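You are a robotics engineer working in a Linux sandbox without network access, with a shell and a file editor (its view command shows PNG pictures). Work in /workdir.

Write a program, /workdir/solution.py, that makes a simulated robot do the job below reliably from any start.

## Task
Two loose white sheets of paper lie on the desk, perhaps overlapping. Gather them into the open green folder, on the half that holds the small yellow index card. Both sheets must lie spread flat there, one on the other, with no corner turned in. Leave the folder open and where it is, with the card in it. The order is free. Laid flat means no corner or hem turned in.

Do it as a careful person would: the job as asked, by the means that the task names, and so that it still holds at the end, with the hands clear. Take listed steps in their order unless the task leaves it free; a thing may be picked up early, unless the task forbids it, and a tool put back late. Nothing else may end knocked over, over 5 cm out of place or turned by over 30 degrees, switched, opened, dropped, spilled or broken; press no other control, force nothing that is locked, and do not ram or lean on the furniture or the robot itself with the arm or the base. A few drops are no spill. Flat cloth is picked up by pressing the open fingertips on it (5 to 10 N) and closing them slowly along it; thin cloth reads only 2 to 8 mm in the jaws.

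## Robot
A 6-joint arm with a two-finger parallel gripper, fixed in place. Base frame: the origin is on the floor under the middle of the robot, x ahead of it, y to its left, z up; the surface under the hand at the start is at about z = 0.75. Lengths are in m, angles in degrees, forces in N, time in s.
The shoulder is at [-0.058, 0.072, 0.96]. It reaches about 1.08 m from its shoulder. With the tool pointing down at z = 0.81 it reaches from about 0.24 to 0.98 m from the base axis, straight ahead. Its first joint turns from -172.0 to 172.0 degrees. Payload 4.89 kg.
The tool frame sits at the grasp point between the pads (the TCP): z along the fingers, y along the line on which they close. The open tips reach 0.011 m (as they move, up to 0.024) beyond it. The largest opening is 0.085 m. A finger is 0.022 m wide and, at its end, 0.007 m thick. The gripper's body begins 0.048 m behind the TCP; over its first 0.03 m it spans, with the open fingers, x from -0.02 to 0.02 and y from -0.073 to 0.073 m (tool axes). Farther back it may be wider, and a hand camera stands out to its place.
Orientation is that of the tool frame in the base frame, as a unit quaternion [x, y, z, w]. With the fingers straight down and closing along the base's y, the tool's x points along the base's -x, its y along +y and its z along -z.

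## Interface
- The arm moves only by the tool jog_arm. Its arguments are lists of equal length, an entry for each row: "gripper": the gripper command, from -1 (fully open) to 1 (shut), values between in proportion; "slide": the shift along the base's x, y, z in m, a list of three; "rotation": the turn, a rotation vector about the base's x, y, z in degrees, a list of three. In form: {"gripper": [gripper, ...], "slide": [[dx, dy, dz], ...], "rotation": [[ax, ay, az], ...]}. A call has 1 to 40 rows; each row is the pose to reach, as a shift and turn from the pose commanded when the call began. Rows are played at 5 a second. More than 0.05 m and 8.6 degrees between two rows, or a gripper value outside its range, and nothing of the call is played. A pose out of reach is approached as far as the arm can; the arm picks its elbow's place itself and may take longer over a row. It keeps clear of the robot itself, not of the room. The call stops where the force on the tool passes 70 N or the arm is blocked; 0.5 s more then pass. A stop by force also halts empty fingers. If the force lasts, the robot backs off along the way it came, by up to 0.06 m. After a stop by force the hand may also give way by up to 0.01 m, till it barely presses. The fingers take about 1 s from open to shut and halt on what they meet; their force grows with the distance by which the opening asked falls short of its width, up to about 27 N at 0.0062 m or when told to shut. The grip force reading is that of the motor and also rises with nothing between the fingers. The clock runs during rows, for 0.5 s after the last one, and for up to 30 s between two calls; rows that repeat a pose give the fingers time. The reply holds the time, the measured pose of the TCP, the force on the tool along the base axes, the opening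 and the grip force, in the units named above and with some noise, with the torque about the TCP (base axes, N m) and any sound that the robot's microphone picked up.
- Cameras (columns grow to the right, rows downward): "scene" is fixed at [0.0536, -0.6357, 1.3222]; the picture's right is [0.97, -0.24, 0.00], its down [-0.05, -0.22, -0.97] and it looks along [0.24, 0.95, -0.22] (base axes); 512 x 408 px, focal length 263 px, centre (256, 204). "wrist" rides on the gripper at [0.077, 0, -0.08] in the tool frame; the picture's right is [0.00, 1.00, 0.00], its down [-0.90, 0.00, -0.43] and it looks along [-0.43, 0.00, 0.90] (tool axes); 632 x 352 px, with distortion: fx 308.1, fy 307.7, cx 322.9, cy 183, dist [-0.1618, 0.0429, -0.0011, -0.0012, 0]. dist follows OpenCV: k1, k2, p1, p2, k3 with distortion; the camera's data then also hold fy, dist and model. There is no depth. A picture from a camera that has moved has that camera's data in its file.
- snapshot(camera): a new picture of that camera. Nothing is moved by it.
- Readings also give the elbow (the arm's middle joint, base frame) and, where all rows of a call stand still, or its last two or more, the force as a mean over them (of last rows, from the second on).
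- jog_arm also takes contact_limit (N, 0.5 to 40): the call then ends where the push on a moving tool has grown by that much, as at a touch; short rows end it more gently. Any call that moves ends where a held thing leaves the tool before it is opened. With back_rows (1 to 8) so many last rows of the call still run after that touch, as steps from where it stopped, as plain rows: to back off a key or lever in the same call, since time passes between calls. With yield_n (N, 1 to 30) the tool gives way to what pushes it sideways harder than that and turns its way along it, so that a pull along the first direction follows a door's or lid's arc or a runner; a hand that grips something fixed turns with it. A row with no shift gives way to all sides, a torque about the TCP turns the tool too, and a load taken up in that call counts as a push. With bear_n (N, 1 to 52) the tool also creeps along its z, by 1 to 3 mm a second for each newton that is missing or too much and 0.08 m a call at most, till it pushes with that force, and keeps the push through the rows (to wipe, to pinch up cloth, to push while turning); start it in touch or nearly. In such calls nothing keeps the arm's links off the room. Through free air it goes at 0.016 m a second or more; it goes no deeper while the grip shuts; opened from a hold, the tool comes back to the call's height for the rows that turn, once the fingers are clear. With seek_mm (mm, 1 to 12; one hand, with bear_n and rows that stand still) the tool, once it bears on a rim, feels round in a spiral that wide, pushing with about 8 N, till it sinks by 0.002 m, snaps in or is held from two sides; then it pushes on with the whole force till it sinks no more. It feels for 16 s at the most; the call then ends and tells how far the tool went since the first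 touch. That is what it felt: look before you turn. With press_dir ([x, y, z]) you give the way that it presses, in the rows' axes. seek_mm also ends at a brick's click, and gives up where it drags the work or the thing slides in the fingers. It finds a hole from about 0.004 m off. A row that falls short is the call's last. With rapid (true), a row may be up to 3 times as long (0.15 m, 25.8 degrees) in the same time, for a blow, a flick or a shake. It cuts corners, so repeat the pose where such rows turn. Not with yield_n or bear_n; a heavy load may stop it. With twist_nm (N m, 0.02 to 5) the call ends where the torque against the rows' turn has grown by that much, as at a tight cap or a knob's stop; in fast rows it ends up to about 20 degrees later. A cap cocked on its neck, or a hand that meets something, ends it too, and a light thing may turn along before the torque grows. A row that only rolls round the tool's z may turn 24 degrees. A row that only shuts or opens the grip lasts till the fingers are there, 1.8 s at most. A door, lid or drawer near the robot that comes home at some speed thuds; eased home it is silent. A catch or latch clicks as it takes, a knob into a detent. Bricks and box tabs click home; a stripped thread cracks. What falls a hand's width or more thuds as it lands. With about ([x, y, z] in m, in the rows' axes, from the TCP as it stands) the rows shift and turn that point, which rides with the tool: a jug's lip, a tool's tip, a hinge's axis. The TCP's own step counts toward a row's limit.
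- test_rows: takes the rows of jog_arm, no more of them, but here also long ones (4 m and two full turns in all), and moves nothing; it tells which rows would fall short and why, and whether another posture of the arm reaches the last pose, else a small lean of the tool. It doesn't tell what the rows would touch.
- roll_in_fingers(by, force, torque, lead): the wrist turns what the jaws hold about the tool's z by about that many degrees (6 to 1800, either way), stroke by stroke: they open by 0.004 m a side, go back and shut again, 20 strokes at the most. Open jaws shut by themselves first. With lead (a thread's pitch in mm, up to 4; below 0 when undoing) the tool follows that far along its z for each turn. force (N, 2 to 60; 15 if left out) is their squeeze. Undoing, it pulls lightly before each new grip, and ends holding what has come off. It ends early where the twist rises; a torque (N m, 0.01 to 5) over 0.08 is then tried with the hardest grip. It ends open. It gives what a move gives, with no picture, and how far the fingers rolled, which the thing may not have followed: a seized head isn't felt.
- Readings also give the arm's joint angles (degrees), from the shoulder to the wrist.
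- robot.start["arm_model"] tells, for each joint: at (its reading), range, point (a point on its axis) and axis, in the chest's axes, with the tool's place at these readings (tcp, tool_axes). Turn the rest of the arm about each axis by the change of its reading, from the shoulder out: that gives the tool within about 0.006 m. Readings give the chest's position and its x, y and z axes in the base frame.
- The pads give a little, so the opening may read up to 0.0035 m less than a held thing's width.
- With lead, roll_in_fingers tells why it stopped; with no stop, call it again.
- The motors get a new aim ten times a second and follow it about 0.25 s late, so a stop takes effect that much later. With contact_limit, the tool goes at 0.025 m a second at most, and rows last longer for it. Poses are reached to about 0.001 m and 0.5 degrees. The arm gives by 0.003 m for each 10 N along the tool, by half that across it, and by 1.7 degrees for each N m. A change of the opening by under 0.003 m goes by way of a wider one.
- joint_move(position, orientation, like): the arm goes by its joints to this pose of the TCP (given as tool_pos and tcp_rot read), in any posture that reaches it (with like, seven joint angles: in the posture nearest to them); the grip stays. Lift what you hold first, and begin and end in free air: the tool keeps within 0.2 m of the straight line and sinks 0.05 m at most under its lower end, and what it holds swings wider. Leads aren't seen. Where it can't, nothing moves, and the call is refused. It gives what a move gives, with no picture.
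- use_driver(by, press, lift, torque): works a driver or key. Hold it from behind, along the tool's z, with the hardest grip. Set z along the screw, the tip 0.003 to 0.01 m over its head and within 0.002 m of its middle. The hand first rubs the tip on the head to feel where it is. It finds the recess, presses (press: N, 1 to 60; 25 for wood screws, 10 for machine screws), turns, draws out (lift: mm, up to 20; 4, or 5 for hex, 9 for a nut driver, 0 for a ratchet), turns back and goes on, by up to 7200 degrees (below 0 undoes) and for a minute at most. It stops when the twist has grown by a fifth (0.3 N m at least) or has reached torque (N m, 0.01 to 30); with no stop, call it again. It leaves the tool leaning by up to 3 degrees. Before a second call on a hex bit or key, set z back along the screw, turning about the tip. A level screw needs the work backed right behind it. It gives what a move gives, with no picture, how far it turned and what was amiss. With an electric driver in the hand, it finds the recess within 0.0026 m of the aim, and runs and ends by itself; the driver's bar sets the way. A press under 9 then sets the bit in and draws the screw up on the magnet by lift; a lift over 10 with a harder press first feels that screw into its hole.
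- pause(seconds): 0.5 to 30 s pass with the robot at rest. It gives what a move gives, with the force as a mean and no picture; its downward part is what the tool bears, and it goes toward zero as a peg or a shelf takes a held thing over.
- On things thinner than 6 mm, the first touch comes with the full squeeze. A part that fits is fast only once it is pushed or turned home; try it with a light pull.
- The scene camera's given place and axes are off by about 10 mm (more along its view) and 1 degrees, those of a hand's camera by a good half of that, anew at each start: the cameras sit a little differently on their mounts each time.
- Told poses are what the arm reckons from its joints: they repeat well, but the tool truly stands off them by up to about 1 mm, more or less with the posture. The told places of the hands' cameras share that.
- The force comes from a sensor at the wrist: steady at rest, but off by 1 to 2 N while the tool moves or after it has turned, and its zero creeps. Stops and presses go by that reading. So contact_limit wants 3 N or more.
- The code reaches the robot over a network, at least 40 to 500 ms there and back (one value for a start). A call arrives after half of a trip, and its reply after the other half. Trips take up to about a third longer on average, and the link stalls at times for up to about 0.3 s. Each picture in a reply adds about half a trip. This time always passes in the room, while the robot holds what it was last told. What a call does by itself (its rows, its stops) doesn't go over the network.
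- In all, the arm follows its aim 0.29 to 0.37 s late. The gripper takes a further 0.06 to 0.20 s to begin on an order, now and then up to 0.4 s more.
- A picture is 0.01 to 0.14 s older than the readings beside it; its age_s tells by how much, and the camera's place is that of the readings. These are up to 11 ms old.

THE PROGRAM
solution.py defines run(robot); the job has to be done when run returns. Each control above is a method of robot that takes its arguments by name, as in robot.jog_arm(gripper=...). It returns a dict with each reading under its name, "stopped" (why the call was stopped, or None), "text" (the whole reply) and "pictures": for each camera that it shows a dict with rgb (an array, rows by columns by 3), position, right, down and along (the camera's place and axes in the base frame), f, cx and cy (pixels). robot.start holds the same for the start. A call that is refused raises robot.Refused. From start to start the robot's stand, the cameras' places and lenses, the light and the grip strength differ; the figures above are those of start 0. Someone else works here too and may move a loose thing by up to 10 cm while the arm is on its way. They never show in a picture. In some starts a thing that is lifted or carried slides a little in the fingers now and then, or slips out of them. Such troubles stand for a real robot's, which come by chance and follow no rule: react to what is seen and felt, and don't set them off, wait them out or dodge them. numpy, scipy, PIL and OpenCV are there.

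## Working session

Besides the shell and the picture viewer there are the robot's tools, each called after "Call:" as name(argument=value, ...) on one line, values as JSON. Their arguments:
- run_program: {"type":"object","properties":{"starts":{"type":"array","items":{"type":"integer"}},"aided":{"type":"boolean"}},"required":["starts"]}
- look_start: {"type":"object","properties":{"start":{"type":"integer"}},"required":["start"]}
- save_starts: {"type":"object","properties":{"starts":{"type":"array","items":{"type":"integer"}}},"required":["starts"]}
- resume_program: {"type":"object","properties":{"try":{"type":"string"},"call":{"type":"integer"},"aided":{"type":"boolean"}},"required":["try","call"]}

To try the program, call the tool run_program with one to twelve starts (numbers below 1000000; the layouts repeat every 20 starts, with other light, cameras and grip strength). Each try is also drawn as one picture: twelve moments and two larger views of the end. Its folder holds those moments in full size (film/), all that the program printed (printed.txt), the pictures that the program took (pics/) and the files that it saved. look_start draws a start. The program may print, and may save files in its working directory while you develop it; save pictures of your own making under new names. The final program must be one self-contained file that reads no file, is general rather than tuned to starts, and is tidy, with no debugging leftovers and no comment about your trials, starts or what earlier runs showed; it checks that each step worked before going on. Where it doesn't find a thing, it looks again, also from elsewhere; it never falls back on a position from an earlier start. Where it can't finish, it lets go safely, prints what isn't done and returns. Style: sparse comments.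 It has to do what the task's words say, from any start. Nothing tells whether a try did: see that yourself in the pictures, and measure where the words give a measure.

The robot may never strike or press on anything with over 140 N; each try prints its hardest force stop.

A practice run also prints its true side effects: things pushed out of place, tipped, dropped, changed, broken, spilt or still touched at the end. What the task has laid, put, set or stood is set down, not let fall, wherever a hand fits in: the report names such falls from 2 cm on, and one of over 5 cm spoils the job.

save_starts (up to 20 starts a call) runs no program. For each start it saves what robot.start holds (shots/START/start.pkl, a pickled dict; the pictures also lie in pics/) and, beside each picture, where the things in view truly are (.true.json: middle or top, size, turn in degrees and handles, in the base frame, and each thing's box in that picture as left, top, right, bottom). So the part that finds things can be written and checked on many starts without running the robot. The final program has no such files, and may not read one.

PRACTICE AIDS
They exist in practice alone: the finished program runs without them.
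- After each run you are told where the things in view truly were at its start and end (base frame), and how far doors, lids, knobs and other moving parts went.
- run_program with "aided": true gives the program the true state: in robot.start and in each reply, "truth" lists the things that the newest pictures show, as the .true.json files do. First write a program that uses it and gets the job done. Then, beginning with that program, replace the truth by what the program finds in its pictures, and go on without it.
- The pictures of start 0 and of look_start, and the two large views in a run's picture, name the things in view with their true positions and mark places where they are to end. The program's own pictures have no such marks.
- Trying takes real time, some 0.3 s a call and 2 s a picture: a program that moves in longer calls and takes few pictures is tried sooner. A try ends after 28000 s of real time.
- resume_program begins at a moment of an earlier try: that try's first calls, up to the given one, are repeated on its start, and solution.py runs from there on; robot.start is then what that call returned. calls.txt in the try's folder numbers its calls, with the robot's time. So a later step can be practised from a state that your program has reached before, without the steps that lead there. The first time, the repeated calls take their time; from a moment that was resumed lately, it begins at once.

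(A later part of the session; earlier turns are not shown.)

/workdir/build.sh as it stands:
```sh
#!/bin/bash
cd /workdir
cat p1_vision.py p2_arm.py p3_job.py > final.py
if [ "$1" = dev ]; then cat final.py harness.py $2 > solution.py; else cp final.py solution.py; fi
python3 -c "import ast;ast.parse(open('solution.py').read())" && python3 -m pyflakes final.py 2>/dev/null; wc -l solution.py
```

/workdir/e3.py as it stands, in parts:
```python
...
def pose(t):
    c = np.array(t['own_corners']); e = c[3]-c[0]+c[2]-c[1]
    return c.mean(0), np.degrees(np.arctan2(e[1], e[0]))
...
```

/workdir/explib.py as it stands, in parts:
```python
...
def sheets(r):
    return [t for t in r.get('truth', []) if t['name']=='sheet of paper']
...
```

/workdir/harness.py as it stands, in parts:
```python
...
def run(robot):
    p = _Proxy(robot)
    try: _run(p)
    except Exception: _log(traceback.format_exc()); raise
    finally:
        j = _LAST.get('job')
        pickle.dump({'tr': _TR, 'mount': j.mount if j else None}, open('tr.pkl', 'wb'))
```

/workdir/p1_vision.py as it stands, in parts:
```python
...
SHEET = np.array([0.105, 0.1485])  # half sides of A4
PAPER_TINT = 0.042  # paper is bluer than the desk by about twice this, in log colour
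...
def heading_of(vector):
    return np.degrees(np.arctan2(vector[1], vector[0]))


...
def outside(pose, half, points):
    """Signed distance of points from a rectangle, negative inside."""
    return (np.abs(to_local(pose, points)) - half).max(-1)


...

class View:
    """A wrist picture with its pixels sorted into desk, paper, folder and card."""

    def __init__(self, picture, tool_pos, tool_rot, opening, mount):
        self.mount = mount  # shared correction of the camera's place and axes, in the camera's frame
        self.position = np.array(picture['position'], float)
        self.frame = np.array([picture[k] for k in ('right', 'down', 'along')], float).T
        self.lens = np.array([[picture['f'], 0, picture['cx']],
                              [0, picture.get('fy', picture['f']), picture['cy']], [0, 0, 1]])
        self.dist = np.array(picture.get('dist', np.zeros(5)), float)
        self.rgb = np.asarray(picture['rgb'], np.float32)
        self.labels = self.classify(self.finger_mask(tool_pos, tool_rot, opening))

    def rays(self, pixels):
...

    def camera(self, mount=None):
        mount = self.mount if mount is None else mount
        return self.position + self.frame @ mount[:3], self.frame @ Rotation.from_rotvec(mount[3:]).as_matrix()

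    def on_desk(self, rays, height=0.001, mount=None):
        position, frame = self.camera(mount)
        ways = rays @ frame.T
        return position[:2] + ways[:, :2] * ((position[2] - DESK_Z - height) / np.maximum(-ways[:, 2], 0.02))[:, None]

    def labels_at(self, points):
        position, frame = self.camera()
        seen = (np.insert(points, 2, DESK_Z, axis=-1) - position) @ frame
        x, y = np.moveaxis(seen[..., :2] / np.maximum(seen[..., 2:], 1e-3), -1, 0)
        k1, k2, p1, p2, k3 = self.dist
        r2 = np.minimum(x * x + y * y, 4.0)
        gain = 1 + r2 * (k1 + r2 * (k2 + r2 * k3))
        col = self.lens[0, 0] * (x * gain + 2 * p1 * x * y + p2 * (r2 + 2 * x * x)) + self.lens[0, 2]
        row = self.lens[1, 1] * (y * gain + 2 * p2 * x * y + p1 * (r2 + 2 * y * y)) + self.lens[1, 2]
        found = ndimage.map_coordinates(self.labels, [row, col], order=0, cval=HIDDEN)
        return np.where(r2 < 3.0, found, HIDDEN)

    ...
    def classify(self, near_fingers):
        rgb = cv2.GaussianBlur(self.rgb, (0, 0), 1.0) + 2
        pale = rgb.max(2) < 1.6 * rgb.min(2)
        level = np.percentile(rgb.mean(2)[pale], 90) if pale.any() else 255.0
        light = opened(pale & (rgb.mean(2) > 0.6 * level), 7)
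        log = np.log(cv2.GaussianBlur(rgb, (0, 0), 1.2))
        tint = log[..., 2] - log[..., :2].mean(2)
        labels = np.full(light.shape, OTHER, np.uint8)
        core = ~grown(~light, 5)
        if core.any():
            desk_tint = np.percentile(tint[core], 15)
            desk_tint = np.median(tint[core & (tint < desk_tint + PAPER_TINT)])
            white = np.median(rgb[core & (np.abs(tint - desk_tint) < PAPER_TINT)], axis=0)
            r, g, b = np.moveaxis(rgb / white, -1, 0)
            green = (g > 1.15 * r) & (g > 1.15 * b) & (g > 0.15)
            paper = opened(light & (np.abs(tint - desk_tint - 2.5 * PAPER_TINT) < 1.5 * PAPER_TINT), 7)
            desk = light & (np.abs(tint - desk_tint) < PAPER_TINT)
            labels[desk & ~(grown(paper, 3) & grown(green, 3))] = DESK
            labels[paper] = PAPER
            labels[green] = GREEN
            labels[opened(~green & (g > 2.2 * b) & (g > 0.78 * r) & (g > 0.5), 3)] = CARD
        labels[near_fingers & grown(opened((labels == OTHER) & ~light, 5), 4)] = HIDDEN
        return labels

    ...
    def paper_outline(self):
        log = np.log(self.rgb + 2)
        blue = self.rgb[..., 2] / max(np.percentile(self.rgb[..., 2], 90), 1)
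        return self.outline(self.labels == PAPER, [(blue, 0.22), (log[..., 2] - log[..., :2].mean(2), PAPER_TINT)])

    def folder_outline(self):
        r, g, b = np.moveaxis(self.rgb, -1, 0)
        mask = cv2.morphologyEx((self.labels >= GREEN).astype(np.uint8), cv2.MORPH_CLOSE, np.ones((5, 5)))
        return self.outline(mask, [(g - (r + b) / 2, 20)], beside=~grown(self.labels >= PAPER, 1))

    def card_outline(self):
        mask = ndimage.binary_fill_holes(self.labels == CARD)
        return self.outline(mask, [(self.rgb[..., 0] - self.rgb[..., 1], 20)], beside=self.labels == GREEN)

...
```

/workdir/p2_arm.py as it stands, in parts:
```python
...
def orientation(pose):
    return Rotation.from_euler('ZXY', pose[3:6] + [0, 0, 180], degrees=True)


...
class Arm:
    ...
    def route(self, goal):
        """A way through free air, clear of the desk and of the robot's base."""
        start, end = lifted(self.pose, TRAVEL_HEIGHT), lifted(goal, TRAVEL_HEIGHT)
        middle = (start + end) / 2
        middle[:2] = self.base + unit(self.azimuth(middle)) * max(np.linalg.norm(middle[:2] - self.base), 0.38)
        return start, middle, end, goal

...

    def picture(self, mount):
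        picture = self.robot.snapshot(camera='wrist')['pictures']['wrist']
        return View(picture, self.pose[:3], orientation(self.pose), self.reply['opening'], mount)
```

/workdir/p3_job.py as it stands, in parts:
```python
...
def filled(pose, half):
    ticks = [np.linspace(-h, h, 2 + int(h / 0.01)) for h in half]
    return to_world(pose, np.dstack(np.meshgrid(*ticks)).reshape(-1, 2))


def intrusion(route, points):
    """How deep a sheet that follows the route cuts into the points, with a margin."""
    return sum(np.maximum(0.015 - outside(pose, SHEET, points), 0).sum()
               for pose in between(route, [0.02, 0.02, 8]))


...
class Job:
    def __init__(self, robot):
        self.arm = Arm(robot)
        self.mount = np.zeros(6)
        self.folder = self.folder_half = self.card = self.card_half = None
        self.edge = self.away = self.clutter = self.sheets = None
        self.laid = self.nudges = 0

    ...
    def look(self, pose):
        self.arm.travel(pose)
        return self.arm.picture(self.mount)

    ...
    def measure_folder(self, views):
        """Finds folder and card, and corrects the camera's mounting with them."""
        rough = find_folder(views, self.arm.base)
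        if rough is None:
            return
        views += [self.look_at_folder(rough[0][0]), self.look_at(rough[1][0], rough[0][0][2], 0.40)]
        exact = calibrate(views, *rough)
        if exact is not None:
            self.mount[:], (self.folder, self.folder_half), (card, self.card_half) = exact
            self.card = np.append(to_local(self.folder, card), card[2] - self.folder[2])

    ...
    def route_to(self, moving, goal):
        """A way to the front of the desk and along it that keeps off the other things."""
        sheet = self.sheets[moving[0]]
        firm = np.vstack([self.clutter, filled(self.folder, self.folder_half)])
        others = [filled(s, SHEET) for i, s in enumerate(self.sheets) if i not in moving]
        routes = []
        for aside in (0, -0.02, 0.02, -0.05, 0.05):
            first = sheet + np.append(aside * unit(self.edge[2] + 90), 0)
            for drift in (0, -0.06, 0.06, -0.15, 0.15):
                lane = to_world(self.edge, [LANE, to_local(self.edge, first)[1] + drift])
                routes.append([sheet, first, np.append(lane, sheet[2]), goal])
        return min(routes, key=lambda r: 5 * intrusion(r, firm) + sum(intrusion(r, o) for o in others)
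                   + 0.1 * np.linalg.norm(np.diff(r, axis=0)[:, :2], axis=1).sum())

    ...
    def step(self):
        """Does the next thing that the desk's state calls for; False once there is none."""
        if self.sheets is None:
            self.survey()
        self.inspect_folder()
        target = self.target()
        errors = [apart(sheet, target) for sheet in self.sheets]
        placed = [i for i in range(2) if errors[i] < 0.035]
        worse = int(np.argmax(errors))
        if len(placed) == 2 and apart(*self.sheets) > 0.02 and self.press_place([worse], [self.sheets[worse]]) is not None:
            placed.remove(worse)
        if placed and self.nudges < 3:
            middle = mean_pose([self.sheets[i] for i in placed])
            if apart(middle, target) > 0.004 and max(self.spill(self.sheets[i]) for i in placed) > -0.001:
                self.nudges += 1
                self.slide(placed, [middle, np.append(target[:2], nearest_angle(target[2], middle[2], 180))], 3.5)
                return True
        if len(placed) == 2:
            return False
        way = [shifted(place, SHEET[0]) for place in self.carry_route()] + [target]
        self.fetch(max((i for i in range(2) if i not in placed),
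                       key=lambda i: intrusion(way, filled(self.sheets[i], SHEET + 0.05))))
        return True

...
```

View /workdir/pics/a.png

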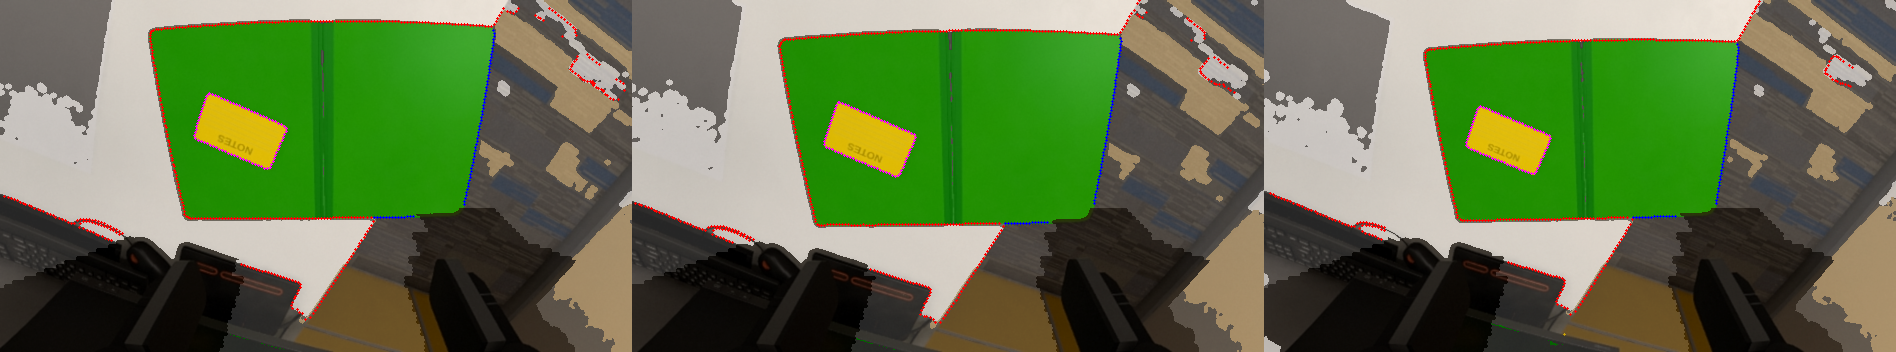

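```bash
cd /workdir && python3 - <<'E'
s=open('p1_vision.py').read()
s=s.replace('''class View:
    """A wrist picture with its pixels sorted into desk, paper, folder and card."""

    def __init__(self, picture, tool_pos, tool_rot, opening, mount):
        self.mount = mount  # shared correction of the camera's place and axes, in the camera's frame
''','''class Camera:
    """What is learnt about the wrist camera from picture to picture."""

    def __init__(self):
        self.mount = np.zeros(6)  # correction of its place and axes, in its own frame
        self.bins = np.arange(-0.6, 0.6, 0.005)
        self.counts = np.zeros(len(self.bins) - 1)

    def desk_tint(self, tints):
        """The commonest tint of all light surfaces so far."""
        self.counts += np.histogram(tints, self.bins)[0]
        return self.bins[ndimage.gaussian_filter1d(self.counts, 3).argmax()]


class View:
    """A wrist picture with its pixels sorted into desk, paper, folder and card."""

    def __init__(self, camera, picture, tool_pos, tool_rot, opening):
        self.camera = camera
''')
s=s.replace('''    def camera(self, mount=None):
        mount = self.mount if mount is None else mount
''','''    def placement(self, mount=None):
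        mount = self.camera.mount if mount is None else mount
''').replace("self.camera(mount)","self.placement(mount)").replace("self.camera()","self.placement()")
s=s.replace('''        if core.any():
            desk_tint = np.percentile(tint[core], 15)
            desk_tint = np.median(tint[core & (tint < desk_tint + PAPER_TINT)])
            white = np.median(rgb[core & (np.abs(tint - desk_tint) < PAPER_TINT)], axis=0)
''','''        core &= np.abs(tint - self.camera.desk_tint(tint[core & (rgb.mean(2) > 0.8 * level)])) < PAPER_TINT
        if core.any():
            desk_tint, white = np.median(tint[core]), np.median(rgb[core], axis=0)
''')
open('p1_vision.py','w').write(s)
s=open('p2_arm.py').read()
s=s.replace("def picture(self, mount):","def picture(self, camera):").replace("View(picture, self.pose[:3], orientation(self.pose), self.reply['opening'], mount)","View(camera, picture, self.pose[:3], orientation(self.pose), self.reply['opening'])")
open('p2_arm.py','w').write(s)
s=open('p3_job.py').read()
s=s.replace("self.mount = np.zeros(6)","self.camera = Camera()").replace("picture(self.mount)","picture(self.camera)").replace("self.mount[:], (","self.camera.mount, (")
open('p3_job.py','w').write(s)
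s=open('harness.py').read().replace("j.mount if","j.camera.mount if"); open('harness.py','w').write(s)
E
cat > rv.py <<'E'
import pickle,sys
exec(open('/workdir/final.py').read())
PAL=np.array([[0,0,0],[70,70,70],[200,170,120],[255,255,255],[0,170,0],[255,220,0]],'u1')
def tpose(t):
    c=np.array(t['own_corners']); e=c[1]-c[0]+c[2]-c[3]
    return np.append(c.mean(0)[:2],heading_of(e))
def dbg(v):
    im=(0.45*v.rgb+0.55*PAL[v.labels]).astype('u1')
    for rays,col in((v.paper_outline(),(255,0,0)),(v.folder_outline(),(0,0,255)),(v.card_outline(),(255,0,255))):
        if len(rays):
            for q in cv2.projectPoints(rays,np.zeros(3),np.zeros(3),v.lens,v.dist)[0][:,0]: cv2.circle(im,(int(round(q[0])),int(round(q[1]))),1,col,-1)
    return im
def sheet_of(ims,cols,out,sc=0.75):
    ims=[cv2.resize(i,None,fx=sc,fy=sc,interpolation=cv2.INTER_AREA) for i in ims]
    while len(ims)%cols: ims.append(ims[0]*0)
    cv2.imwrite(out,np.vstack([np.hstack(ims[i:i+cols]) for i in range(0,len(ims),cols)])[...,::-1])
def load(run,upto=None):
    d=pickle.load(open(f'/workdir/runs/{run}/tr.pkl','rb')); cam=Camera(); cam.mount=d['mount']
    V=[View(cam,p,np.array(r['tool_pos']),Rotation.from_quat(r['tcp_rot']),r['opening']) for n,p,tr,r in d['tr'][:upto]]
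    return d['tr'],V,cam
if __name__=='__main__':
    ims=[]
    for a in sys.argv[2:]:
        run,ks=a.split(':'); TR,V,cam=load(run,1+max(int(k.strip('r')) for k in ks.split(',')))
        for k in ks.split(','):
            ims.append(TR[int(k[:-1])][1]['rgb'] if k[-1]=='r' else dbg(V[int(k)]))
    c=int(sys.argv[1]); sheet_of(ims,c,'/workdir/pics/a.png',min(1,3/c))
E
./build.sh dev; python3 rv.py 4 006_start0:0,1,2,3 006_start1:0,2,3,8 006_start2:0,1,2,3,9,10,11,12; grep -v '^    #' runs/006_start2/log.txt | cut -c1-190
```

```text
885 solution.py
survey []
  pic 0 #2  S(0.6328 0.4700 -43.0) top 0.752 op 1.00 S(0.7785 0.3235 -42.5) top 0.752 op 1.00 fold [0.372, 0.678] -19.0
  pic 1 #4  S(0.6328 0.4700 -43.0) top 0.752 op 1.00 S(0.7785 0.3235 -42.5) top 0.752 op 1.00 fold [0.372, 0.678] -19.0
  pic 2 #6  S(0.6328 0.4700 -43.0) top 0.752 op 1.00 S(0.7785 0.3235 -42.5) top 0.752 op 1.00 fold [0.372, 0.678] -19.0
  pic 3 #9  S(0.6328 0.4700 -43.0) top 0.752 op 1.00 S(0.7785 0.3235 -42.5) top 0.752 op 1.00 fold [0.372, 0.678] -19.0
measure_folder []
  pic 4 #13  S(0.6328 0.4700 -43.0) top 0.752 op 1.00 S(0.7785 0.3235 -42.5) top 0.752 op 1.00 fold [0.372, 0.678] -19.0 card [0.372, 0.678] -45.0
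  pic 5 #16  S(0.6328 0.4700 -43.0) top 0.752 op 1.00 S(0.7785 0.3235 -42.5) top 0.752 op 1.00 fold [0.372, 0.678] -19.0 card [0.372, 0.678] -45.0
  est (0.7783 0.3225 -42.6) (0.6327 0.4698 -43.1) target (0.3729 0.6773 -19.0) edge (0.2280 0.1678 44.9)
inspect_folder []
  pic 6 #19  S(0.6328 0.4700 -43.0) top 0.752 op 1.00 S(0.7785 0.3235 -42.5) top 0.752 op 1.00 fold [0.372, 0.678] -19.0 card [0.372, 0.678] -45.0
  est (0.7783 0.3225 -42.6) (0.6327 0.4698 -43.1) target (0.3730 0.6778 -19.0) edge (0.2280 0.1678 44.9)
fetch [1]
  pic 7 #22  S(0.6328 0.4700 -43.0) top 0.752 op 1.00 S(0.7785 0.3235 -42.5) top 0.752 op 1.00 fold [0.372, 0.678] -19.0
track [1]
  est (0.7784 0.3232 -42.5) (0.6331 0.4700 -43.1) target (0.3730 0.6778 -19.0) edge (0.2280 0.1678 44.9)
slide [[1], [[0.633, 0.47, -43.122], [0.619, 0.484, -43.122], [0.357, 0.223, -43.122], [0.603, -0.024, 44.927]], 6]
  pic 8 #33  S(0.6030 -0.0240 45.0) top 0.751 op 1.00 S(0.7785 0.3235 -42.5) top 0.751 op 1.00 fold [0.372, 0.678] -19.0
track [1]
  est (0.7778 0.3225 -42.5) (0.6026 -0.0235 44.9) target (0.3730 0.6778 -19.0) edge (0.2280 0.1678 44.9)
slide [[1], [[0.603, -0.023, 44.895], [0.553, -0.072, 44.973]], 6]
  pic 9 #42  S(0.5530 -0.0722 44.7) top 0.751 op 1.00 S(0.7785 0.3235 -42.5) top 0.751 op 1.00 fold [0.372, 0.678] -19.0
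track [1]
  est (0.7778 0.3225 -42.5) (0.5525 -0.0720 44.7) target (0.3730 0.6778 -19.0) edge (0.2283 0.1683 45.0)
take [[0.552, -0.072, 44.692]]
lay []
  pic 10 #51  S(0.5505 0.5310 -20.6) top 0.804 op 0.97 S(0.7785 0.3235 -42.5) top 0.751 op 1.00 fold [0.372, 0.678] -19.0 card [0.372, 0.678] -45.0
let_go []
inspect_folder []
  pic 11 #62  S(0.3730 0.6773 -19.6) top 0.754 op 1.00 S(0.7785 0.3235 -42.5) top 0.751 op 1.00 fold [0.372, 0.678] -19.0 card [0.372, 0.678] -45.0
track [1]
  est (0.7778 0.3225 -42.5) (0.3733 0.6770 -19.7) target (0.3727 0.6773 -19.1) edge (0.2268 0.1669 45.0)
  est (0.7778 0.3225 -42.5) (0.3733 0.6770 -19.7) target (0.3727 0.6773 -19.1) edge (0.2268 0.1669 45.0)
fetch [0]
  pic 12 #65  S(0.3730 0.6773 -19.6) top 0.754 op 1.00 S(0.7785 0.3235 -42.5) top 0.751 op 1.00 fold [0.372, 0.678] -19.0
track [0]
  est (0.7784 0.3230 -42.6) (0.3733 0.6770 -19.7) target (0.3727 0.6773 -19.1) edge (0.2268 0.1669 45.0)
slide [[0], [[0.778, 0.323, -42.553], [0.778, 0.323, -42.553], [0.622, -0.045, -42.553], [0.602, -0.024, 44.981]], 6]
  pic 13 #75  S(0.3730 0.6773 -19.6) top 0.754 op 1.00 S(0.6018 -0.0238 44.6) top 0.751 op 1.00 fold [0.372, 0.678] -19.0
track [0]
  est (0.6012 -0.0237 44.8) (0.3733 0.6770 -19.7) target (0.3727 0.6773 -19.1) edge (0.2268 0.1669 45.0)
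slide [[0], [[0.601, -0.024, 44.79], [0.553, -0.072, 44.977]], 6]
  pic 14 #84  S(0.3730 0.6773 -19.6) top 0.754 op 1.00 S(0.5533 -0.0717 45.4) top 0.751 op 1.00 fold [0.372, 0.678] -19.0
track [0]
  est (0.5527 -0.0721 45.4) (0.3733 0.6770 -19.7) target (0.3727 0.6773 -19.1) edge (0.2282 0.1683 45.0)
take [[0.553, -0.072, 45.411]]
lay []
  pic 15 #93  S(0.3730 0.6773 -19.6) top 0.754 op 1.00 S(0.5508 0.5295 -20.3) top 0.804 op 0.97 fold [0.372, 0.678] -19.0 card [0.372, 0.678] -45.0
let_go []
inspect_folder []
  pic 16 #104  S(0.3725 0.6775 -19.2) top 0.754 op 1.00 S(0.3740 0.6785 -19.2) top 0.755 op 1.00 fold [0.372, 0.678] -19.0 card [0.372, 0.678] -45.0
track [0, 1]
  est (0.3745 0.6776 -19.3) (0.3724 0.6774 -19.4) target (0.3727 0.6770 -19.1) edge (0.2267 0.1669 45.0)
  est (0.3745 0.6776 -19.3) (0.3724 0.6774 -19.4) target (0.3727 0.6770 -19.1) edge (0.2267 0.1669 45.0)
```

View /workdir/pics/a.png

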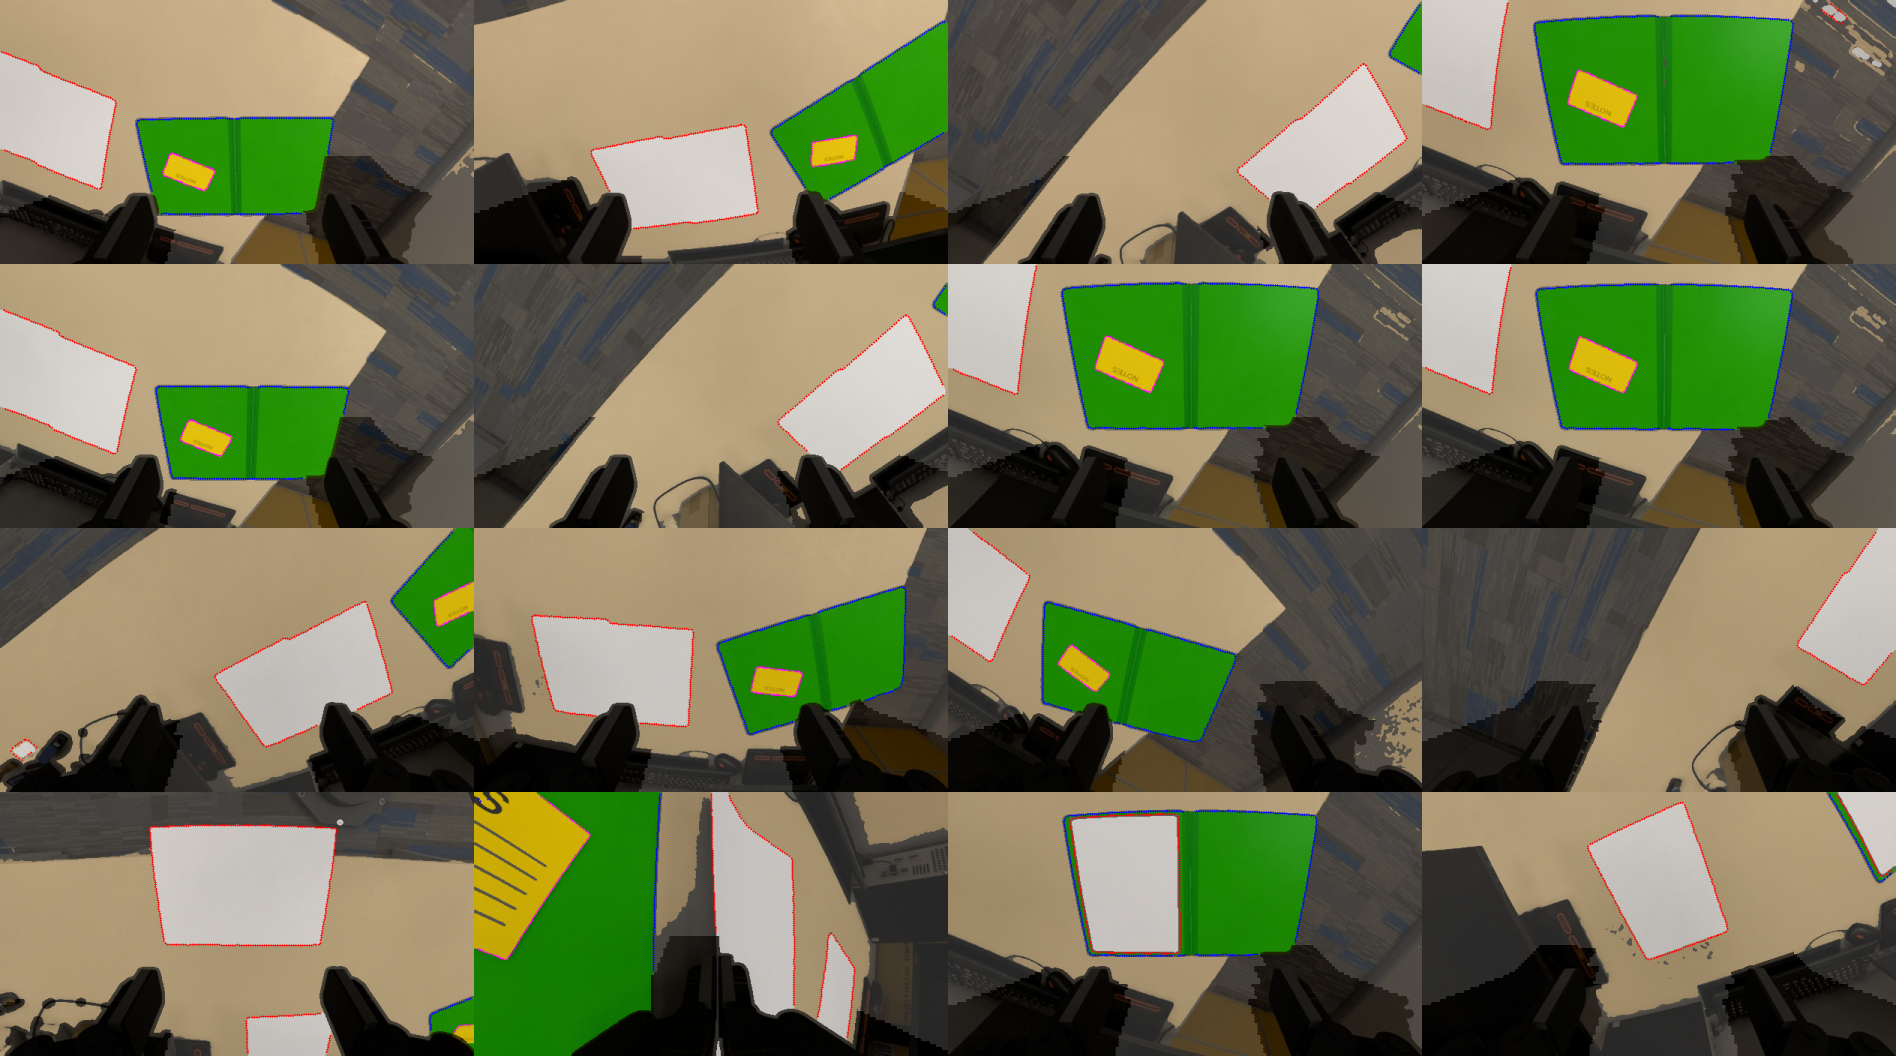

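```bash
cd /workdir && python3 - <<'E'
s=open('p3_job.py').read()
s=s.replace('''def intrusion(route, points):
    """How deep a sheet that follows the route cuts into the points, with a margin."""
    return sum(np.maximum(0.015 - outside(pose, SHEET, points), 0).sum()
''','''def intrusion(route, points, margin):
    """How far the points come within the margin of a sheet that follows the route."""
    return sum(np.maximum(margin - outside(pose, SHEET, points), 0).sum()
''')
s=s.replace('''        firm = np.vstack([self.clutter, filled(self.folder, self.folder_half)])
        others = [filled(s, SHEET) for i, s in enumerate(self.sheets) if i not in moving]
''','''        obstacles = [(self.clutter, 0.05, 1), (filled(self.folder, self.folder_half), 0.015, 5)]
        obstacles += [(filled(s, SHEET), 0.015, 1) for i, s in enumerate(self.sheets) if i not in moving]
''')
s=s.replace('''key=lambda r: 5 * intrusion(r, firm) + sum(intrusion(r, o) for o in others)
''','''key=lambda r: sum(weight * intrusion(r, at, margin) for at, margin, weight in obstacles)
''')
s=s.replace("intrusion(way, filled(self.sheets[i], SHEET + 0.05))","intrusion(way, filled(self.sheets[i], SHEET), 0.06)")
open('p3_job.py','w').write(s)
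E
./build.sh dev
```

```text
885 solution.py
```

Call:
run_program(starts=[0,1,3,4,6,7,8,9,10,11], aided=true)

```text
start 0: the program ran to its end; ended at 239 s after 100 calls; force stops 0; side effects: none; picture: runs/007_start0/film.png
truly, at the start (base frame, m): sheet of paper middle [0.704, 0.47, 0.751], its own corners [[0.526, 0.433, 0.75], [0.679, 0.29, 0.75], [0.882, 0.507, 0.752], [0.728, 0.65, 0.751]], 100% lying open; open folder top [0.443, 0.678, 0.751], turned -19.0 degrees; sheet of paper middle [0.849, 0.323, 0.751], its own corners [[0.672, 0.285, 0.75], [0.826, 0.143, 0.75], [1.027, 0.362, 0.751], [0.872, 0.504, 0.752]], 100% lying open; folder cover middle [0.212, 0.758, 0.751], turned to 180.0 degrees (shut 0.0, open 180.0); green folder middle [0.438, 0.68, 0.753], turned -19.0 degrees; index card middle [0.443, 0.678, 0.752], turned -45.0 degrees
truly, at the end (base frame, m): sheet of paper middle [0.443, 0.679, 0.752], its own corners [[0.297, 0.572, 0.751], [0.496, 0.505, 0.751], [0.59, 0.787, 0.752], [0.391, 0.853, 0.751]], 100% lying open; open folder top [0.443, 0.678, 0.751], turned -19.0 degrees; sheet of paper middle [0.444, 0.678, 0.753], its own corners [[0.296, 0.572, 0.752], [0.494, 0.503, 0.752], [0.592, 0.783, 0.752], [0.394, 0.853, 0.752]], 100% lying open; green folder middle [0.438, 0.68, 0.753], turned -19.0 degrees; folder cover middle [0.212, 0.758, 0.751], turned to 180.0 degrees (shut 0.0, open 180.0); left monitor screen middle [0.588, 0.947, 1.003], turned to 0.0 degrees (shut 0.0, open 12.0)
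truly, parts that move: folder cover turns from 0 (shut) to 180 (open) degrees: 180 at the start, 180 to 180 on the way, 180 at the end; left monitor screen turns from 0 (shut) to 12 (open) degrees: 0 at the start, 0 to 0 on the way, 0 at the end; left monitor dimmer key slides from 0 (shut) to 2 (open) mm: -0 at the start, -0 to -0 on the way, -0 at the end; left monitor brighter key slides from 0 (shut) to 2 (open) mm: -0 at the start, -0 to -0 on the way, -0 at the end; left monitor power key slides from 0 (shut) to 2 (open) mm: -0 at the start, -0 to -0 on the way, -0 at the end; menu key slides from 0 (shut) to 3 (open) mm: -0 at the start, -0 to -0 on the way, -0 at the end; right ctrl key slides from 0 (shut) to 3 (open) mm: -0 at the start, -0 to -0 on the way, -0 at the end; sym key slides from 0 (shut) to 3 (open) mm: -0 at the start, -0 to -0 on the way, -0 at the end
Both sheets lie in the folder.

start 1: the program ran to its end; ended at 275 s after 101 calls; force stops 0; side effects: none; picture: runs/007_start1/film.png
truly, at the start (base frame, m): sheet of paper middle [0.668, 0.506, 0.751], its own corners [[0.49, 0.469, 0.75], [0.644, 0.325, 0.75], [0.846, 0.543, 0.752], [0.693, 0.686, 0.751]], 100% lying open; open folder top [0.407, 0.714, 0.751], turned -19.0 degrees; sheet of paper middle [0.814, 0.359, 0.751], its own corners [[0.636, 0.32, 0.75], [0.791, 0.178, 0.75], [0.992, 0.397, 0.751], [0.837, 0.539, 0.752]], 100% lying open; green folder middle [0.403, 0.715, 0.753], turned -19.0 degrees; index card middle [0.407, 0.714, 0.752], turned -45.0 degrees; folder cover middle [0.177, 0.793, 0.751], turned to 180.0 degrees (shut 0.0, open 180.0)
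truly, at the end (base frame, m): sheet of paper middle [0.408, 0.716, 0.752], its own corners [[0.261, 0.609, 0.751], [0.46, 0.542, 0.751], [0.555, 0.824, 0.753], [0.356, 0.891, 0.751]], 100% lying open; open folder top [0.407, 0.714, 0.751], turned -19.0 degrees; sheet of paper middle [0.408, 0.715, 0.753], its own corners [[0.26, 0.609, 0.752], [0.459, 0.54, 0.752], [0.556, 0.821, 0.753], [0.358, 0.89, 0.752]], 100% lying open; folder cover middle [0.177, 0.793, 0.751], turned to 180.0 degrees (shut 0.0, open 180.0); green folder middle [0.403, 0.715, 0.753], turned -19.0 degrees; left monitor screen middle [0.552, 0.983, 1.003], turned to 0.0 degrees (shut 0.0, open 12.0)
truly, parts that move: folder cover turns from 0 (shut) to 180 (open) degrees: 180 at the start, 180 to 180 on the way, 180 at the end; left monitor screen turns from 0 (shut) to 12 (open) degrees: 0 at the start, 0 to 0 on the way, 0 at the end; left monitor dimmer key slides from 0 (shut) to 2 (open) mm: -0 at the start, -0 to -0 on the way, -0 at the end; left monitor brighter key slides from 0 (shut) to 2 (open) mm: -0 at the start, -0 to -0 on the way, -0 at the end; left monitor power key slides from 0 (shut) to 2 (open) mm: -0 at the start, -0 to -0 on the way, -0 at the end; menu key slides from 0 (shut) to 3 (open) mm: -0 at the start, -0 to -0 on the way, -0 at the end; right ctrl key slides from 0 (shut) to 3 (open) mm: -0 at the start, -0 to -0 on the way, -0 at the end; sym key slides from 0 (shut) to 3 (open) mm: -0 at the start, -0 to -0 on the way, -0 at the end
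Both sheets lie in the folder.

start 3: the program ran to its end; ended at 251 s after 100 calls; force stops 0; side effects: none; picture: runs/007_start3/film.png
truly, at the start (base frame, m): sheet of paper middle [0.704, 0.47, 0.751], its own corners [[0.526, 0.433, 0.75], [0.679, 0.29, 0.75], [0.882, 0.507, 0.752], [0.728, 0.65, 0.751]], 100% lying open; open folder top [0.443, 0.678, 0.751], turned -19.0 degrees; sheet of paper middle [0.849, 0.323, 0.751], its own corners [[0.672, 0.285, 0.75], [0.826, 0.143, 0.75], [1.027, 0.362, 0.751], [0.872, 0.504, 0.752]], 100% lying open; index card middle [0.443, 0.678, 0.752], turned -45.0 degrees; green folder middle [0.438, 0.68, 0.753], turned -19.0 degrees
truly, at the end (base frame, m): sheet of paper middle [0.443, 0.678, 0.752], its own corners [[0.295, 0.572, 0.751], [0.493, 0.503, 0.751], [0.591, 0.784, 0.752], [0.392, 0.853, 0.751]], 100% lying open; open folder top [0.443, 0.678, 0.751], turned -19.0 degrees; sheet of paper middle [0.443, 0.678, 0.753], its own corners [[0.294, 0.573, 0.752], [0.492, 0.503, 0.752], [0.591, 0.783, 0.752], [0.393, 0.853, 0.752]], 100% lying open; folder cover middle [0.212, 0.758, 0.751], turned to 180.0 degrees (shut 0.0, open 180.0); green folder middle [0.438, 0.68, 0.753], turned -19.0 degrees; left monitor screen middle [0.588, 0.947, 1.003], turned to 0.0 degrees (shut 0.0, open 12.0)
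truly, parts that move: folder cover turns from 0 (shut) to 180 (open) degrees: 180 at the start, 180 to 180 on the way, 180 at the end; left monitor screen turns from 0 (shut) to 12 (open) degrees: 0 at the start, 0 to 0 on the way, 0 at the end; left monitor dimmer key slides from 0 (shut) to 2 (open) mm: -0 at the start, -0 to -0 on the way, -0 at the end; left monitor brighter key slides from 0 (shut) to 2 (open) mm: -0 at the start, -0 to -0 on the way, -0 at the end; left monitor power key slides from 0 (shut) to 2 (open) mm: -0 at the start, -0 to -0 on the way, -0 at the end; menu key slides from 0 (shut) to 3 (open) mm: -0 at the start, -0 to -0 on the way, -0 at the end; right ctrl key slides from 0 (shut) to 3 (open) mm: -0 at the start, -0 to -0 on the way, -0 at the end; sym key slides from 0 (shut) to 3 (open) mm: -0 at the start, -0 to -0 on the way, -0 at the end
Both sheets lie in the folder.

start 4: the program ran to its end; ended at 278 s after 123 calls; force stops 0; side effects: none; picture: runs/007_start4/film.png
truly, at the start (base frame, m): sheet of paper middle [0.668, 0.506, 0.751], its own corners [[0.49, 0.469, 0.75], [0.644, 0.326, 0.75], [0.846, 0.543, 0.752], [0.693, 0.686, 0.751]], 100% lying open; open folder top [0.407, 0.714, 0.751], turned -19.0 degrees; sheet of paper middle [0.814, 0.359, 0.751], its own corners [[0.636, 0.32, 0.75], [0.791, 0.178, 0.75], [0.991, 0.397, 0.751], [0.837, 0.539, 0.752]], 100% lying open; green folder middle [0.403, 0.715, 0.753], turned -19.0 degrees; index card middle [0.407, 0.714, 0.752], turned -45.0 degrees; folder cover middle [0.176, 0.793, 0.751], turned to 180.0 degrees (shut 0.0, open 180.0)
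truly, at the end (base frame, m): sheet of paper middle [0.406, 0.713, 0.752], its own corners [[0.258, 0.609, 0.751], [0.456, 0.538, 0.751], [0.555, 0.818, 0.752], [0.357, 0.888, 0.751]], 100% lying open; open folder top [0.407, 0.714, 0.751], turned -19.0 degrees; sheet of paper middle [0.408, 0.715, 0.753], its own corners [[0.261, 0.609, 0.752], [0.459, 0.541, 0.752], [0.556, 0.822, 0.753], [0.357, 0.89, 0.752]], 100% lying open; folder cover middle [0.176, 0.793, 0.751], turned to 180.0 degrees (shut 0.0, open 180.0); green folder middle [0.403, 0.715, 0.753], turned -19.0 degrees; left monitor screen middle [0.552, 0.983, 1.003], turned to 0.0 degrees (shut 0.0, open 12.0)
truly, parts that move: folder cover turns from 0 (shut) to 180 (open) degrees: 180 at the start, 180 to 180 on the way, 180 at the end; left monitor screen turns from 0 (shut) to 12 (open) degrees: 0 at the start, 0 to 0 on the way, 0 at the end; left monitor dimmer key slides from 0 (shut) to 2 (open) mm: -0 at the start, -0 to -0 on the way, -0 at the end; left monitor brighter key slides from 0 (shut) to 2 (open) mm: -0 at the start, -0 to -0 on the way, -0 at the end; left monitor power key slides from 0 (shut) to 2 (open) mm: -0 at the start, -0 to -0 on the way, -0 at the end; right monitor power key slides from 0 (shut) to 2 (open) mm: -0 at the start, -0 to -0 on the way, -0 at the end; right monitor brighter key slides from 0 (shut) to 2 (open) mm: -0 at the start, -0 to -0 on the way, -0 at the end; right monitor dimmer key slides from 0 (shut) to 2 (open) mm: -0 at the start, -0 to -0 on the way, -0 at the end
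Setback: the desk's edge could not be found.
Both sheets lie in the folder.

start 6: the program ran to its end; ended at 250 s after 106 calls; force stops 0; side effects: none; picture: runs/007_start6/film.png
truly, at the start (base frame, m): sheet of paper middle [0.703, 0.471, 0.751], its own corners [[0.525, 0.433, 0.75], [0.679, 0.29, 0.75], [0.881, 0.508, 0.752], [0.728, 0.651, 0.751]], 100% lying open; open folder top [0.442, 0.679, 0.751], turned -19.0 degrees; sheet of paper middle [0.849, 0.323, 0.751], its own corners [[0.671, 0.285, 0.75], [0.826, 0.143, 0.75], [1.027, 0.362, 0.751], [0.872, 0.504, 0.752]], 100% lying open
truly, at the end (base frame, m): sheet of paper middle [0.444, 0.678, 0.752], its own corners [[0.297, 0.571, 0.751], [0.496, 0.504, 0.751], [0.59, 0.785, 0.752], [0.391, 0.852, 0.751]], 100% lying open; open folder top [0.442, 0.679, 0.751], turned -19.0 degrees; sheet of paper middle [0.443, 0.679, 0.753], its own corners [[0.295, 0.573, 0.752], [0.493, 0.504, 0.752], [0.591, 0.784, 0.752], [0.393, 0.853, 0.752]], 100% lying open; folder cover middle [0.212, 0.758, 0.751], turned to 180.0 degrees (shut 0.0, open 180.0); green folder middle [0.438, 0.68, 0.753], turned -19.0 degrees; left monitor screen middle [0.587, 0.948, 1.003], turned to 0.0 degrees (shut 0.0, open 12.0)
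truly, parts that move: folder cover turns from 0 (shut) to 180 (open) degrees: 180 at the start, 180 to 180 on the way, 180 at the end; left monitor screen turns from 0 (shut) to 12 (open) degrees: 0 at the start, 0 to 0 on the way, 0 at the end; left monitor dimmer key slides from 0 (shut) to 2 (open) mm: -0 at the start, -0 to -0 on the way, -0 at the end; left monitor brighter key slides from 0 (shut) to 2 (open) mm: -0 at the start, -0 to -0 on the way, -0 at the end; left monitor power key slides from 0 (shut) to 2 (open) mm: -0 at the start, -0 to -0 on the way, -0 at the end; right monitor power key slides from 0 (shut) to 2 (open) mm: -0 at the start, -0 to -0 on the way, -0 at the end; right monitor brighter key slides from 0 (shut) to 2 (open) mm: -0 at the start, -0 to -0 on the way, -0 at the end; menu key slides from 0 (shut) to 3 (open) mm: -0 at the start, -0 to -0 on the way, -0 at the end
Both sheets lie in the folder.

start 7: the program ran to its end; ended at 295 s after 122 calls; force stops 0; side effects: none; picture: runs/007_start7/film.png
truly, at the start (base frame, m): sheet of paper middle [0.668, 0.506, 0.751], its own corners [[0.49, 0.469, 0.75], [0.644, 0.326, 0.75], [0.846, 0.543, 0.752], [0.693, 0.686, 0.751]], 100% lying open; open folder top [0.407, 0.714, 0.751], turned -19.0 degrees; sheet of paper middle [0.814, 0.359, 0.751], its own corners [[0.636, 0.32, 0.75], [0.791, 0.178, 0.75], [0.991, 0.397, 0.751], [0.837, 0.539, 0.752]], 100% lying open
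truly, at the end (base frame, m): sheet of paper middle [0.408, 0.712, 0.752], its own corners [[0.26, 0.605, 0.751], [0.459, 0.538, 0.751], [0.555, 0.819, 0.752], [0.356, 0.886, 0.751]], 100% lying open; open folder top [0.407, 0.714, 0.751], turned -19.0 degrees; sheet of paper middle [0.409, 0.713, 0.753], its own corners [[0.26, 0.609, 0.752], [0.457, 0.538, 0.752], [0.558, 0.817, 0.753], [0.36, 0.888, 0.752]], 100% lying open; folder cover middle [0.176, 0.793, 0.751], turned to 180.0 degrees (shut 0.0, open 180.0); green folder middle [0.403, 0.715, 0.753], turned -19.0 degrees; left monitor screen middle [0.552, 0.983, 1.003], turned to 0.0 degrees (shut 0.0, open 12.0)
truly, parts that move: folder cover turns from 0 (shut) to 180 (open) degrees: 180 at the start, 180 to 180 on the way, 180 at the end; left monitor screen turns from 0 (shut) to 12 (open) degrees: 0 at the start, 0 to 0 on the way, 0 at the end; left monitor dimmer key slides from 0 (shut) to 2 (open) mm: -0 at the start, -0 to -0 on the way, -0 at the end; left monitor brighter key slides from 0 (shut) to 2 (open) mm: -0 at the start, -0 to -0 on the way, -0 at the end; left monitor power key slides from 0 (shut) to 2 (open) mm: -0 at the start, -0 to -0 on the way, -0 at the end; right monitor power key slides from 0 (shut) to 2 (open) mm: -0 at the start, -0 to -0 on the way, -0 at the end; right monitor brighter key slides from 0 (shut) to 2 (open) mm: -0 at the start, -0 to -0 on the way, -0 at the end; right monitor dimmer key slides from 0 (shut) to 2 (open) mm: -0 at the start, -0 to -0 on the way, -0 at the end
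Setback: the desk's edge could not be found.
Both sheets lie in the folder.

start 8: the program ran to its end; ended at 247 s after 104 calls; force stops 0; side effects: none; picture: runs/007_start8/film.png
truly, at the start (base frame, m): sheet of paper middle [0.633, 0.47, 0.751], its own corners [[0.455, 0.433, 0.75], [0.608, 0.29, 0.75], [0.811, 0.507, 0.752], [0.657, 0.65, 0.751]], 100% lying open; open folder top [0.372, 0.678, 0.751], turned -19.0 degrees; sheet of paper middle [0.779, 0.323, 0.751], its own corners [[0.601, 0.285, 0.75], [0.756, 0.143, 0.75], [0.956, 0.362, 0.751], [0.801, 0.504, 0.752]], 100% lying open; right monitor power key middle [0.824, 0.023, 0.866], slid to -0.0 (shut 0.0, open 0.002); right monitor brighter key middle [0.844, 0.041, 0.867], slid to -0.0 (shut 0.0, open 0.002); right monitor dimmer key middle [0.86, 0.055, 0.868], slid to -0.0 (shut 0.0, open 0.002)
truly, at the end (base frame, m): sheet of paper middle [0.373, 0.679, 0.752], its own corners [[0.227, 0.572, 0.751], [0.426, 0.505, 0.751], [0.52, 0.787, 0.753], [0.321, 0.853, 0.751]], 100% lying open; open folder top [0.372, 0.678, 0.751], turned -19.0 degrees; sheet of paper middle [0.374, 0.679, 0.753], its own corners [[0.226, 0.573, 0.752], [0.424, 0.504, 0.752], [0.521, 0.785, 0.753], [0.323, 0.854, 0.752]], 100% lying open; green folder middle [0.368, 0.68, 0.753], turned -19.0 degrees; folder cover middle [0.141, 0.758, 0.751], turned to 180.0 degrees (shut 0.0, open 180.0); left monitor screen middle [0.517, 0.947, 1.003], turned to 0.0 degrees (shut 0.0, open 12.0)
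truly, parts that move: right monitor power key slides from 0 (shut) to 2 (open) mm: -0 at the start, -0 to -0 on the way, -0 at the end; right monitor brighter key slides from 0 (shut) to 2 (open) mm: -0 at the start, -0 to -0 on the way, -0 at the end; right monitor dimmer key slides from 0 (shut) to 2 (open) mm: -0 at the start, -0 to -0 on the way, -0 at the end; folder cover turns from 0 (shut) to 180 (open) degrees: 180 at the start, 180 to 180 on the way, 180 at the end; left monitor screen turns from 0 (shut) to 12 (open) degrees: 0 at the start, 0 to 0 on the way, 0 at the end; left monitor dimmer key slides from 0 (shut) to 2 (open) mm: -0 at the start, -0 to -0 on the way, -0 at the end; left monitor brighter key slides from 0 (shut) to 2 (open) mm: -0 at the start, -0 to -0 on the way, -0 at the end; left monitor power key slides from 0 (shut) to 2 (open) mm: -0 at the start, -0 to -0 on the way, -0 at the end
Both sheets lie in the folder.

start 9: the program ran to its end; ended at 240 s after 100 calls; force stops 0; side effects: none; picture: runs/007_start9/film.png
truly, at the start (base frame, m): sheet of paper middle [0.704, 0.47, 0.751], its own corners [[0.526, 0.433, 0.75], [0.679, 0.29, 0.75], [0.882, 0.507, 0.752], [0.728, 0.65, 0.751]], 100% lying open; open folder top [0.443, 0.678, 0.751], turned -19.0 degrees; sheet of paper middle [0.849, 0.323, 0.751], its own corners [[0.672, 0.285, 0.75], [0.826, 0.143, 0.75], [1.027, 0.362, 0.751], [0.872, 0.504, 0.752]], 100% lying open
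truly, at the end (base frame, m): sheet of paper middle [0.442, 0.68, 0.752], its own corners [[0.295, 0.573, 0.751], [0.494, 0.506, 0.751], [0.59, 0.787, 0.752], [0.391, 0.854, 0.751]], 100% lying open; open folder top [0.443, 0.678, 0.751], turned -19.0 degrees; sheet of paper middle [0.444, 0.677, 0.753], its own corners [[0.295, 0.572, 0.752], [0.493, 0.502, 0.752], [0.593, 0.782, 0.752], [0.395, 0.852, 0.752]], 100% lying open; green folder middle [0.438, 0.68, 0.753], turned -19.0 degrees; folder cover middle [0.212, 0.758, 0.751], turned to 180.0 degrees (shut 0.0, open 180.0); left monitor screen middle [0.588, 0.947, 1.003], turned to 0.0 degrees (shut 0.0, open 12.0)
truly, parts that move: folder cover turns from 0 (shut) to 180 (open) degrees: 180 at the start, 180 to 180 on the way, 180 at the end; left monitor screen turns from 0 (shut) to 12 (open) degrees: 0 at the start, 0 to 0 on the way, 0 at the end; left monitor dimmer key slides from 0 (shut) to 2 (open) mm: -0 at the start, -0 to -0 on the way, -0 at the end; left monitor brighter key slides from 0 (shut) to 2 (open) mm: -0 at the start, -0 to -0 on the way, -0 at the end; left monitor power key slides from 0 (shut) to 2 (open) mm: -0 at the start, -0 to -0 on the way, -0 at the end; menu key slides from 0 (shut) to 3 (open) mm: -0 at the start, -0 to -0 on the way, -0 at the end; right ctrl key slides from 0 (shut) to 3 (open) mm: -0 at the start, -0 to -0 on the way, -0 at the end; sym key slides from 0 (shut) to 3 (open) mm: -0 at the start, -0 to -0 on the way, -0 at the end
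Both sheets lie in the folder.

start 10: the program ran to its end; ended at 288 s after 109 calls; force stops 0; side effects: none; picture: runs/007_start10/film.png
truly, at the start (base frame, m): sheet of paper middle [0.668, 0.506, 0.751], its own corners [[0.49, 0.469, 0.75], [0.644, 0.325, 0.75], [0.846, 0.543, 0.752], [0.693, 0.686, 0.751]], 100% lying open; open folder top [0.407, 0.714, 0.751], turned -19.0 degrees; sheet of paper middle [0.814, 0.359, 0.751], its own corners [[0.636, 0.32, 0.75], [0.791, 0.178, 0.75], [0.992, 0.397, 0.751], [0.837, 0.539, 0.752]], 100% lying open; index card middle [0.407, 0.714, 0.752], turned -45.0 degrees; green folder middle [0.403, 0.715, 0.753], turned -19.0 degrees
truly, at the end (base frame, m): sheet of paper middle [0.407, 0.715, 0.752], its own corners [[0.26, 0.609, 0.751], [0.458, 0.541, 0.751], [0.555, 0.821, 0.752], [0.357, 0.89, 0.751]], 100% lying open; open folder top [0.407, 0.714, 0.751], turned -19.0 degrees; sheet of paper middle [0.408, 0.715, 0.753], its own corners [[0.26, 0.61, 0.752], [0.458, 0.54, 0.752], [0.557, 0.82, 0.753], [0.359, 0.89, 0.752]], 100% lying open; green folder middle [0.403, 0.715, 0.753], turned -19.0 degrees; folder cover middle [0.177, 0.793, 0.751], turned to 180.0 degrees (shut 0.0, open 180.0); left monitor screen middle [0.552, 0.983, 1.003], turned to 0.0 degrees (shut 0.0, open 12.0)
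truly, parts that move: folder cover turns from 0 (shut) to 180 (open) degrees: 180 at the start, 180 to 180 on the way, 180 at the end; left monitor screen turns from 0 (shut) to 12 (open) degrees: 0 at the start, 0 to 0 on the way, 0 at the end; left monitor dimmer key slides from 0 (shut) to 2 (open) mm: -0 at the start, -0 to -0 on the way, -0 at the end; left monitor brighter key slides from 0 (shut) to 2 (open) mm: -0 at the start, -0 to -0 on the way, -0 at the end; left monitor power key slides from 0 (shut) to 2 (open) mm: -0 at the start, -0 to -0 on the way, -0 at the end; right monitor power key slides from 0 (shut) to 2 (open) mm: -0 at the start, -0 to -0 on the way, -0 at the end; right monitor brighter key slides from 0 (shut) to 2 (open) mm: -0 at the start, -0 to -0 on the way, -0 at the end; right monitor dimmer key slides from 0 (shut) to 2 (open) mm: -0 at the start, -0 to -0 on the way, -0 at the end
Both sheets lie in the folder.

start 11: the program ran to its end; ended at 272 s after 112 calls; force stops 0; side effects: none; picture: runs/007_start11/film.png
truly, at the start (base frame, m): sheet of paper middle [0.633, 0.47, 0.751], its own corners [[0.455, 0.433, 0.75], [0.608, 0.29, 0.75], [0.811, 0.508, 0.752], [0.657, 0.651, 0.751]], 100% lying open; open folder top [0.372, 0.679, 0.751], turned -19.0 degrees; sheet of paper middle [0.778, 0.323, 0.751], its own corners [[0.601, 0.285, 0.75], [0.756, 0.143, 0.75], [0.956, 0.362, 0.751], [0.801, 0.504, 0.752]], 100% lying open
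truly, at the end (base frame, m): sheet of paper middle [0.371, 0.68, 0.752], its own corners [[0.224, 0.574, 0.751], [0.422, 0.505, 0.751], [0.519, 0.786, 0.752], [0.32, 0.854, 0.751]], 100% lying open; open folder top [0.372, 0.679, 0.751], turned -19.0 degrees; sheet of paper middle [0.371, 0.677, 0.753], its own corners [[0.221, 0.574, 0.752], [0.418, 0.502, 0.752], [0.521, 0.781, 0.752], [0.324, 0.853, 0.752]], 100% lying open; folder cover middle [0.141, 0.758, 0.751], turned to 180.0 degrees (shut 0.0, open 180.0); green folder middle [0.367, 0.68, 0.753], turned -19.0 degrees; left monitor screen middle [0.517, 0.948, 1.003], turned to 0.0 degrees (shut 0.0, open 12.0)
truly, parts that move: right monitor power key slides from 0 (shut) to 2 (open) mm: -0 at the start, -0 to -0 on the way, -0 at the end; folder cover turns from 0 (shut) to 180 (open) degrees: 180 at the start, 180 to 180 on the way, 180 at the end; left monitor screen turns from 0 (shut) to 12 (open) degrees: 0 at the start, 0 to 0 on the way, 0 at the end; left monitor dimmer key slides from 0 (shut) to 2 (open) mm: -0 at the start, -0 to -0 on the way, -0 at the end; left monitor brighter key slides from 0 (shut) to 2 (open) mm: -0 at the start, -0 to -0 on the way, -0 at the end; left monitor power key slides from 0 (shut) to 2 (open) mm: -0 at the start, -0 to -0 on the way, -0 at the end; menu key slides from 0 (shut) to 3 (open) mm: -0 at the start, -0 to -0 on the way, -0 at the end; right ctrl key slides from 0 (shut) to 3 (open) mm: -0 at the start, -0 to -0 on the way, -0 at the end
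Setback: a move fell short (out of reach).
Both sheets lie in the folder.
```

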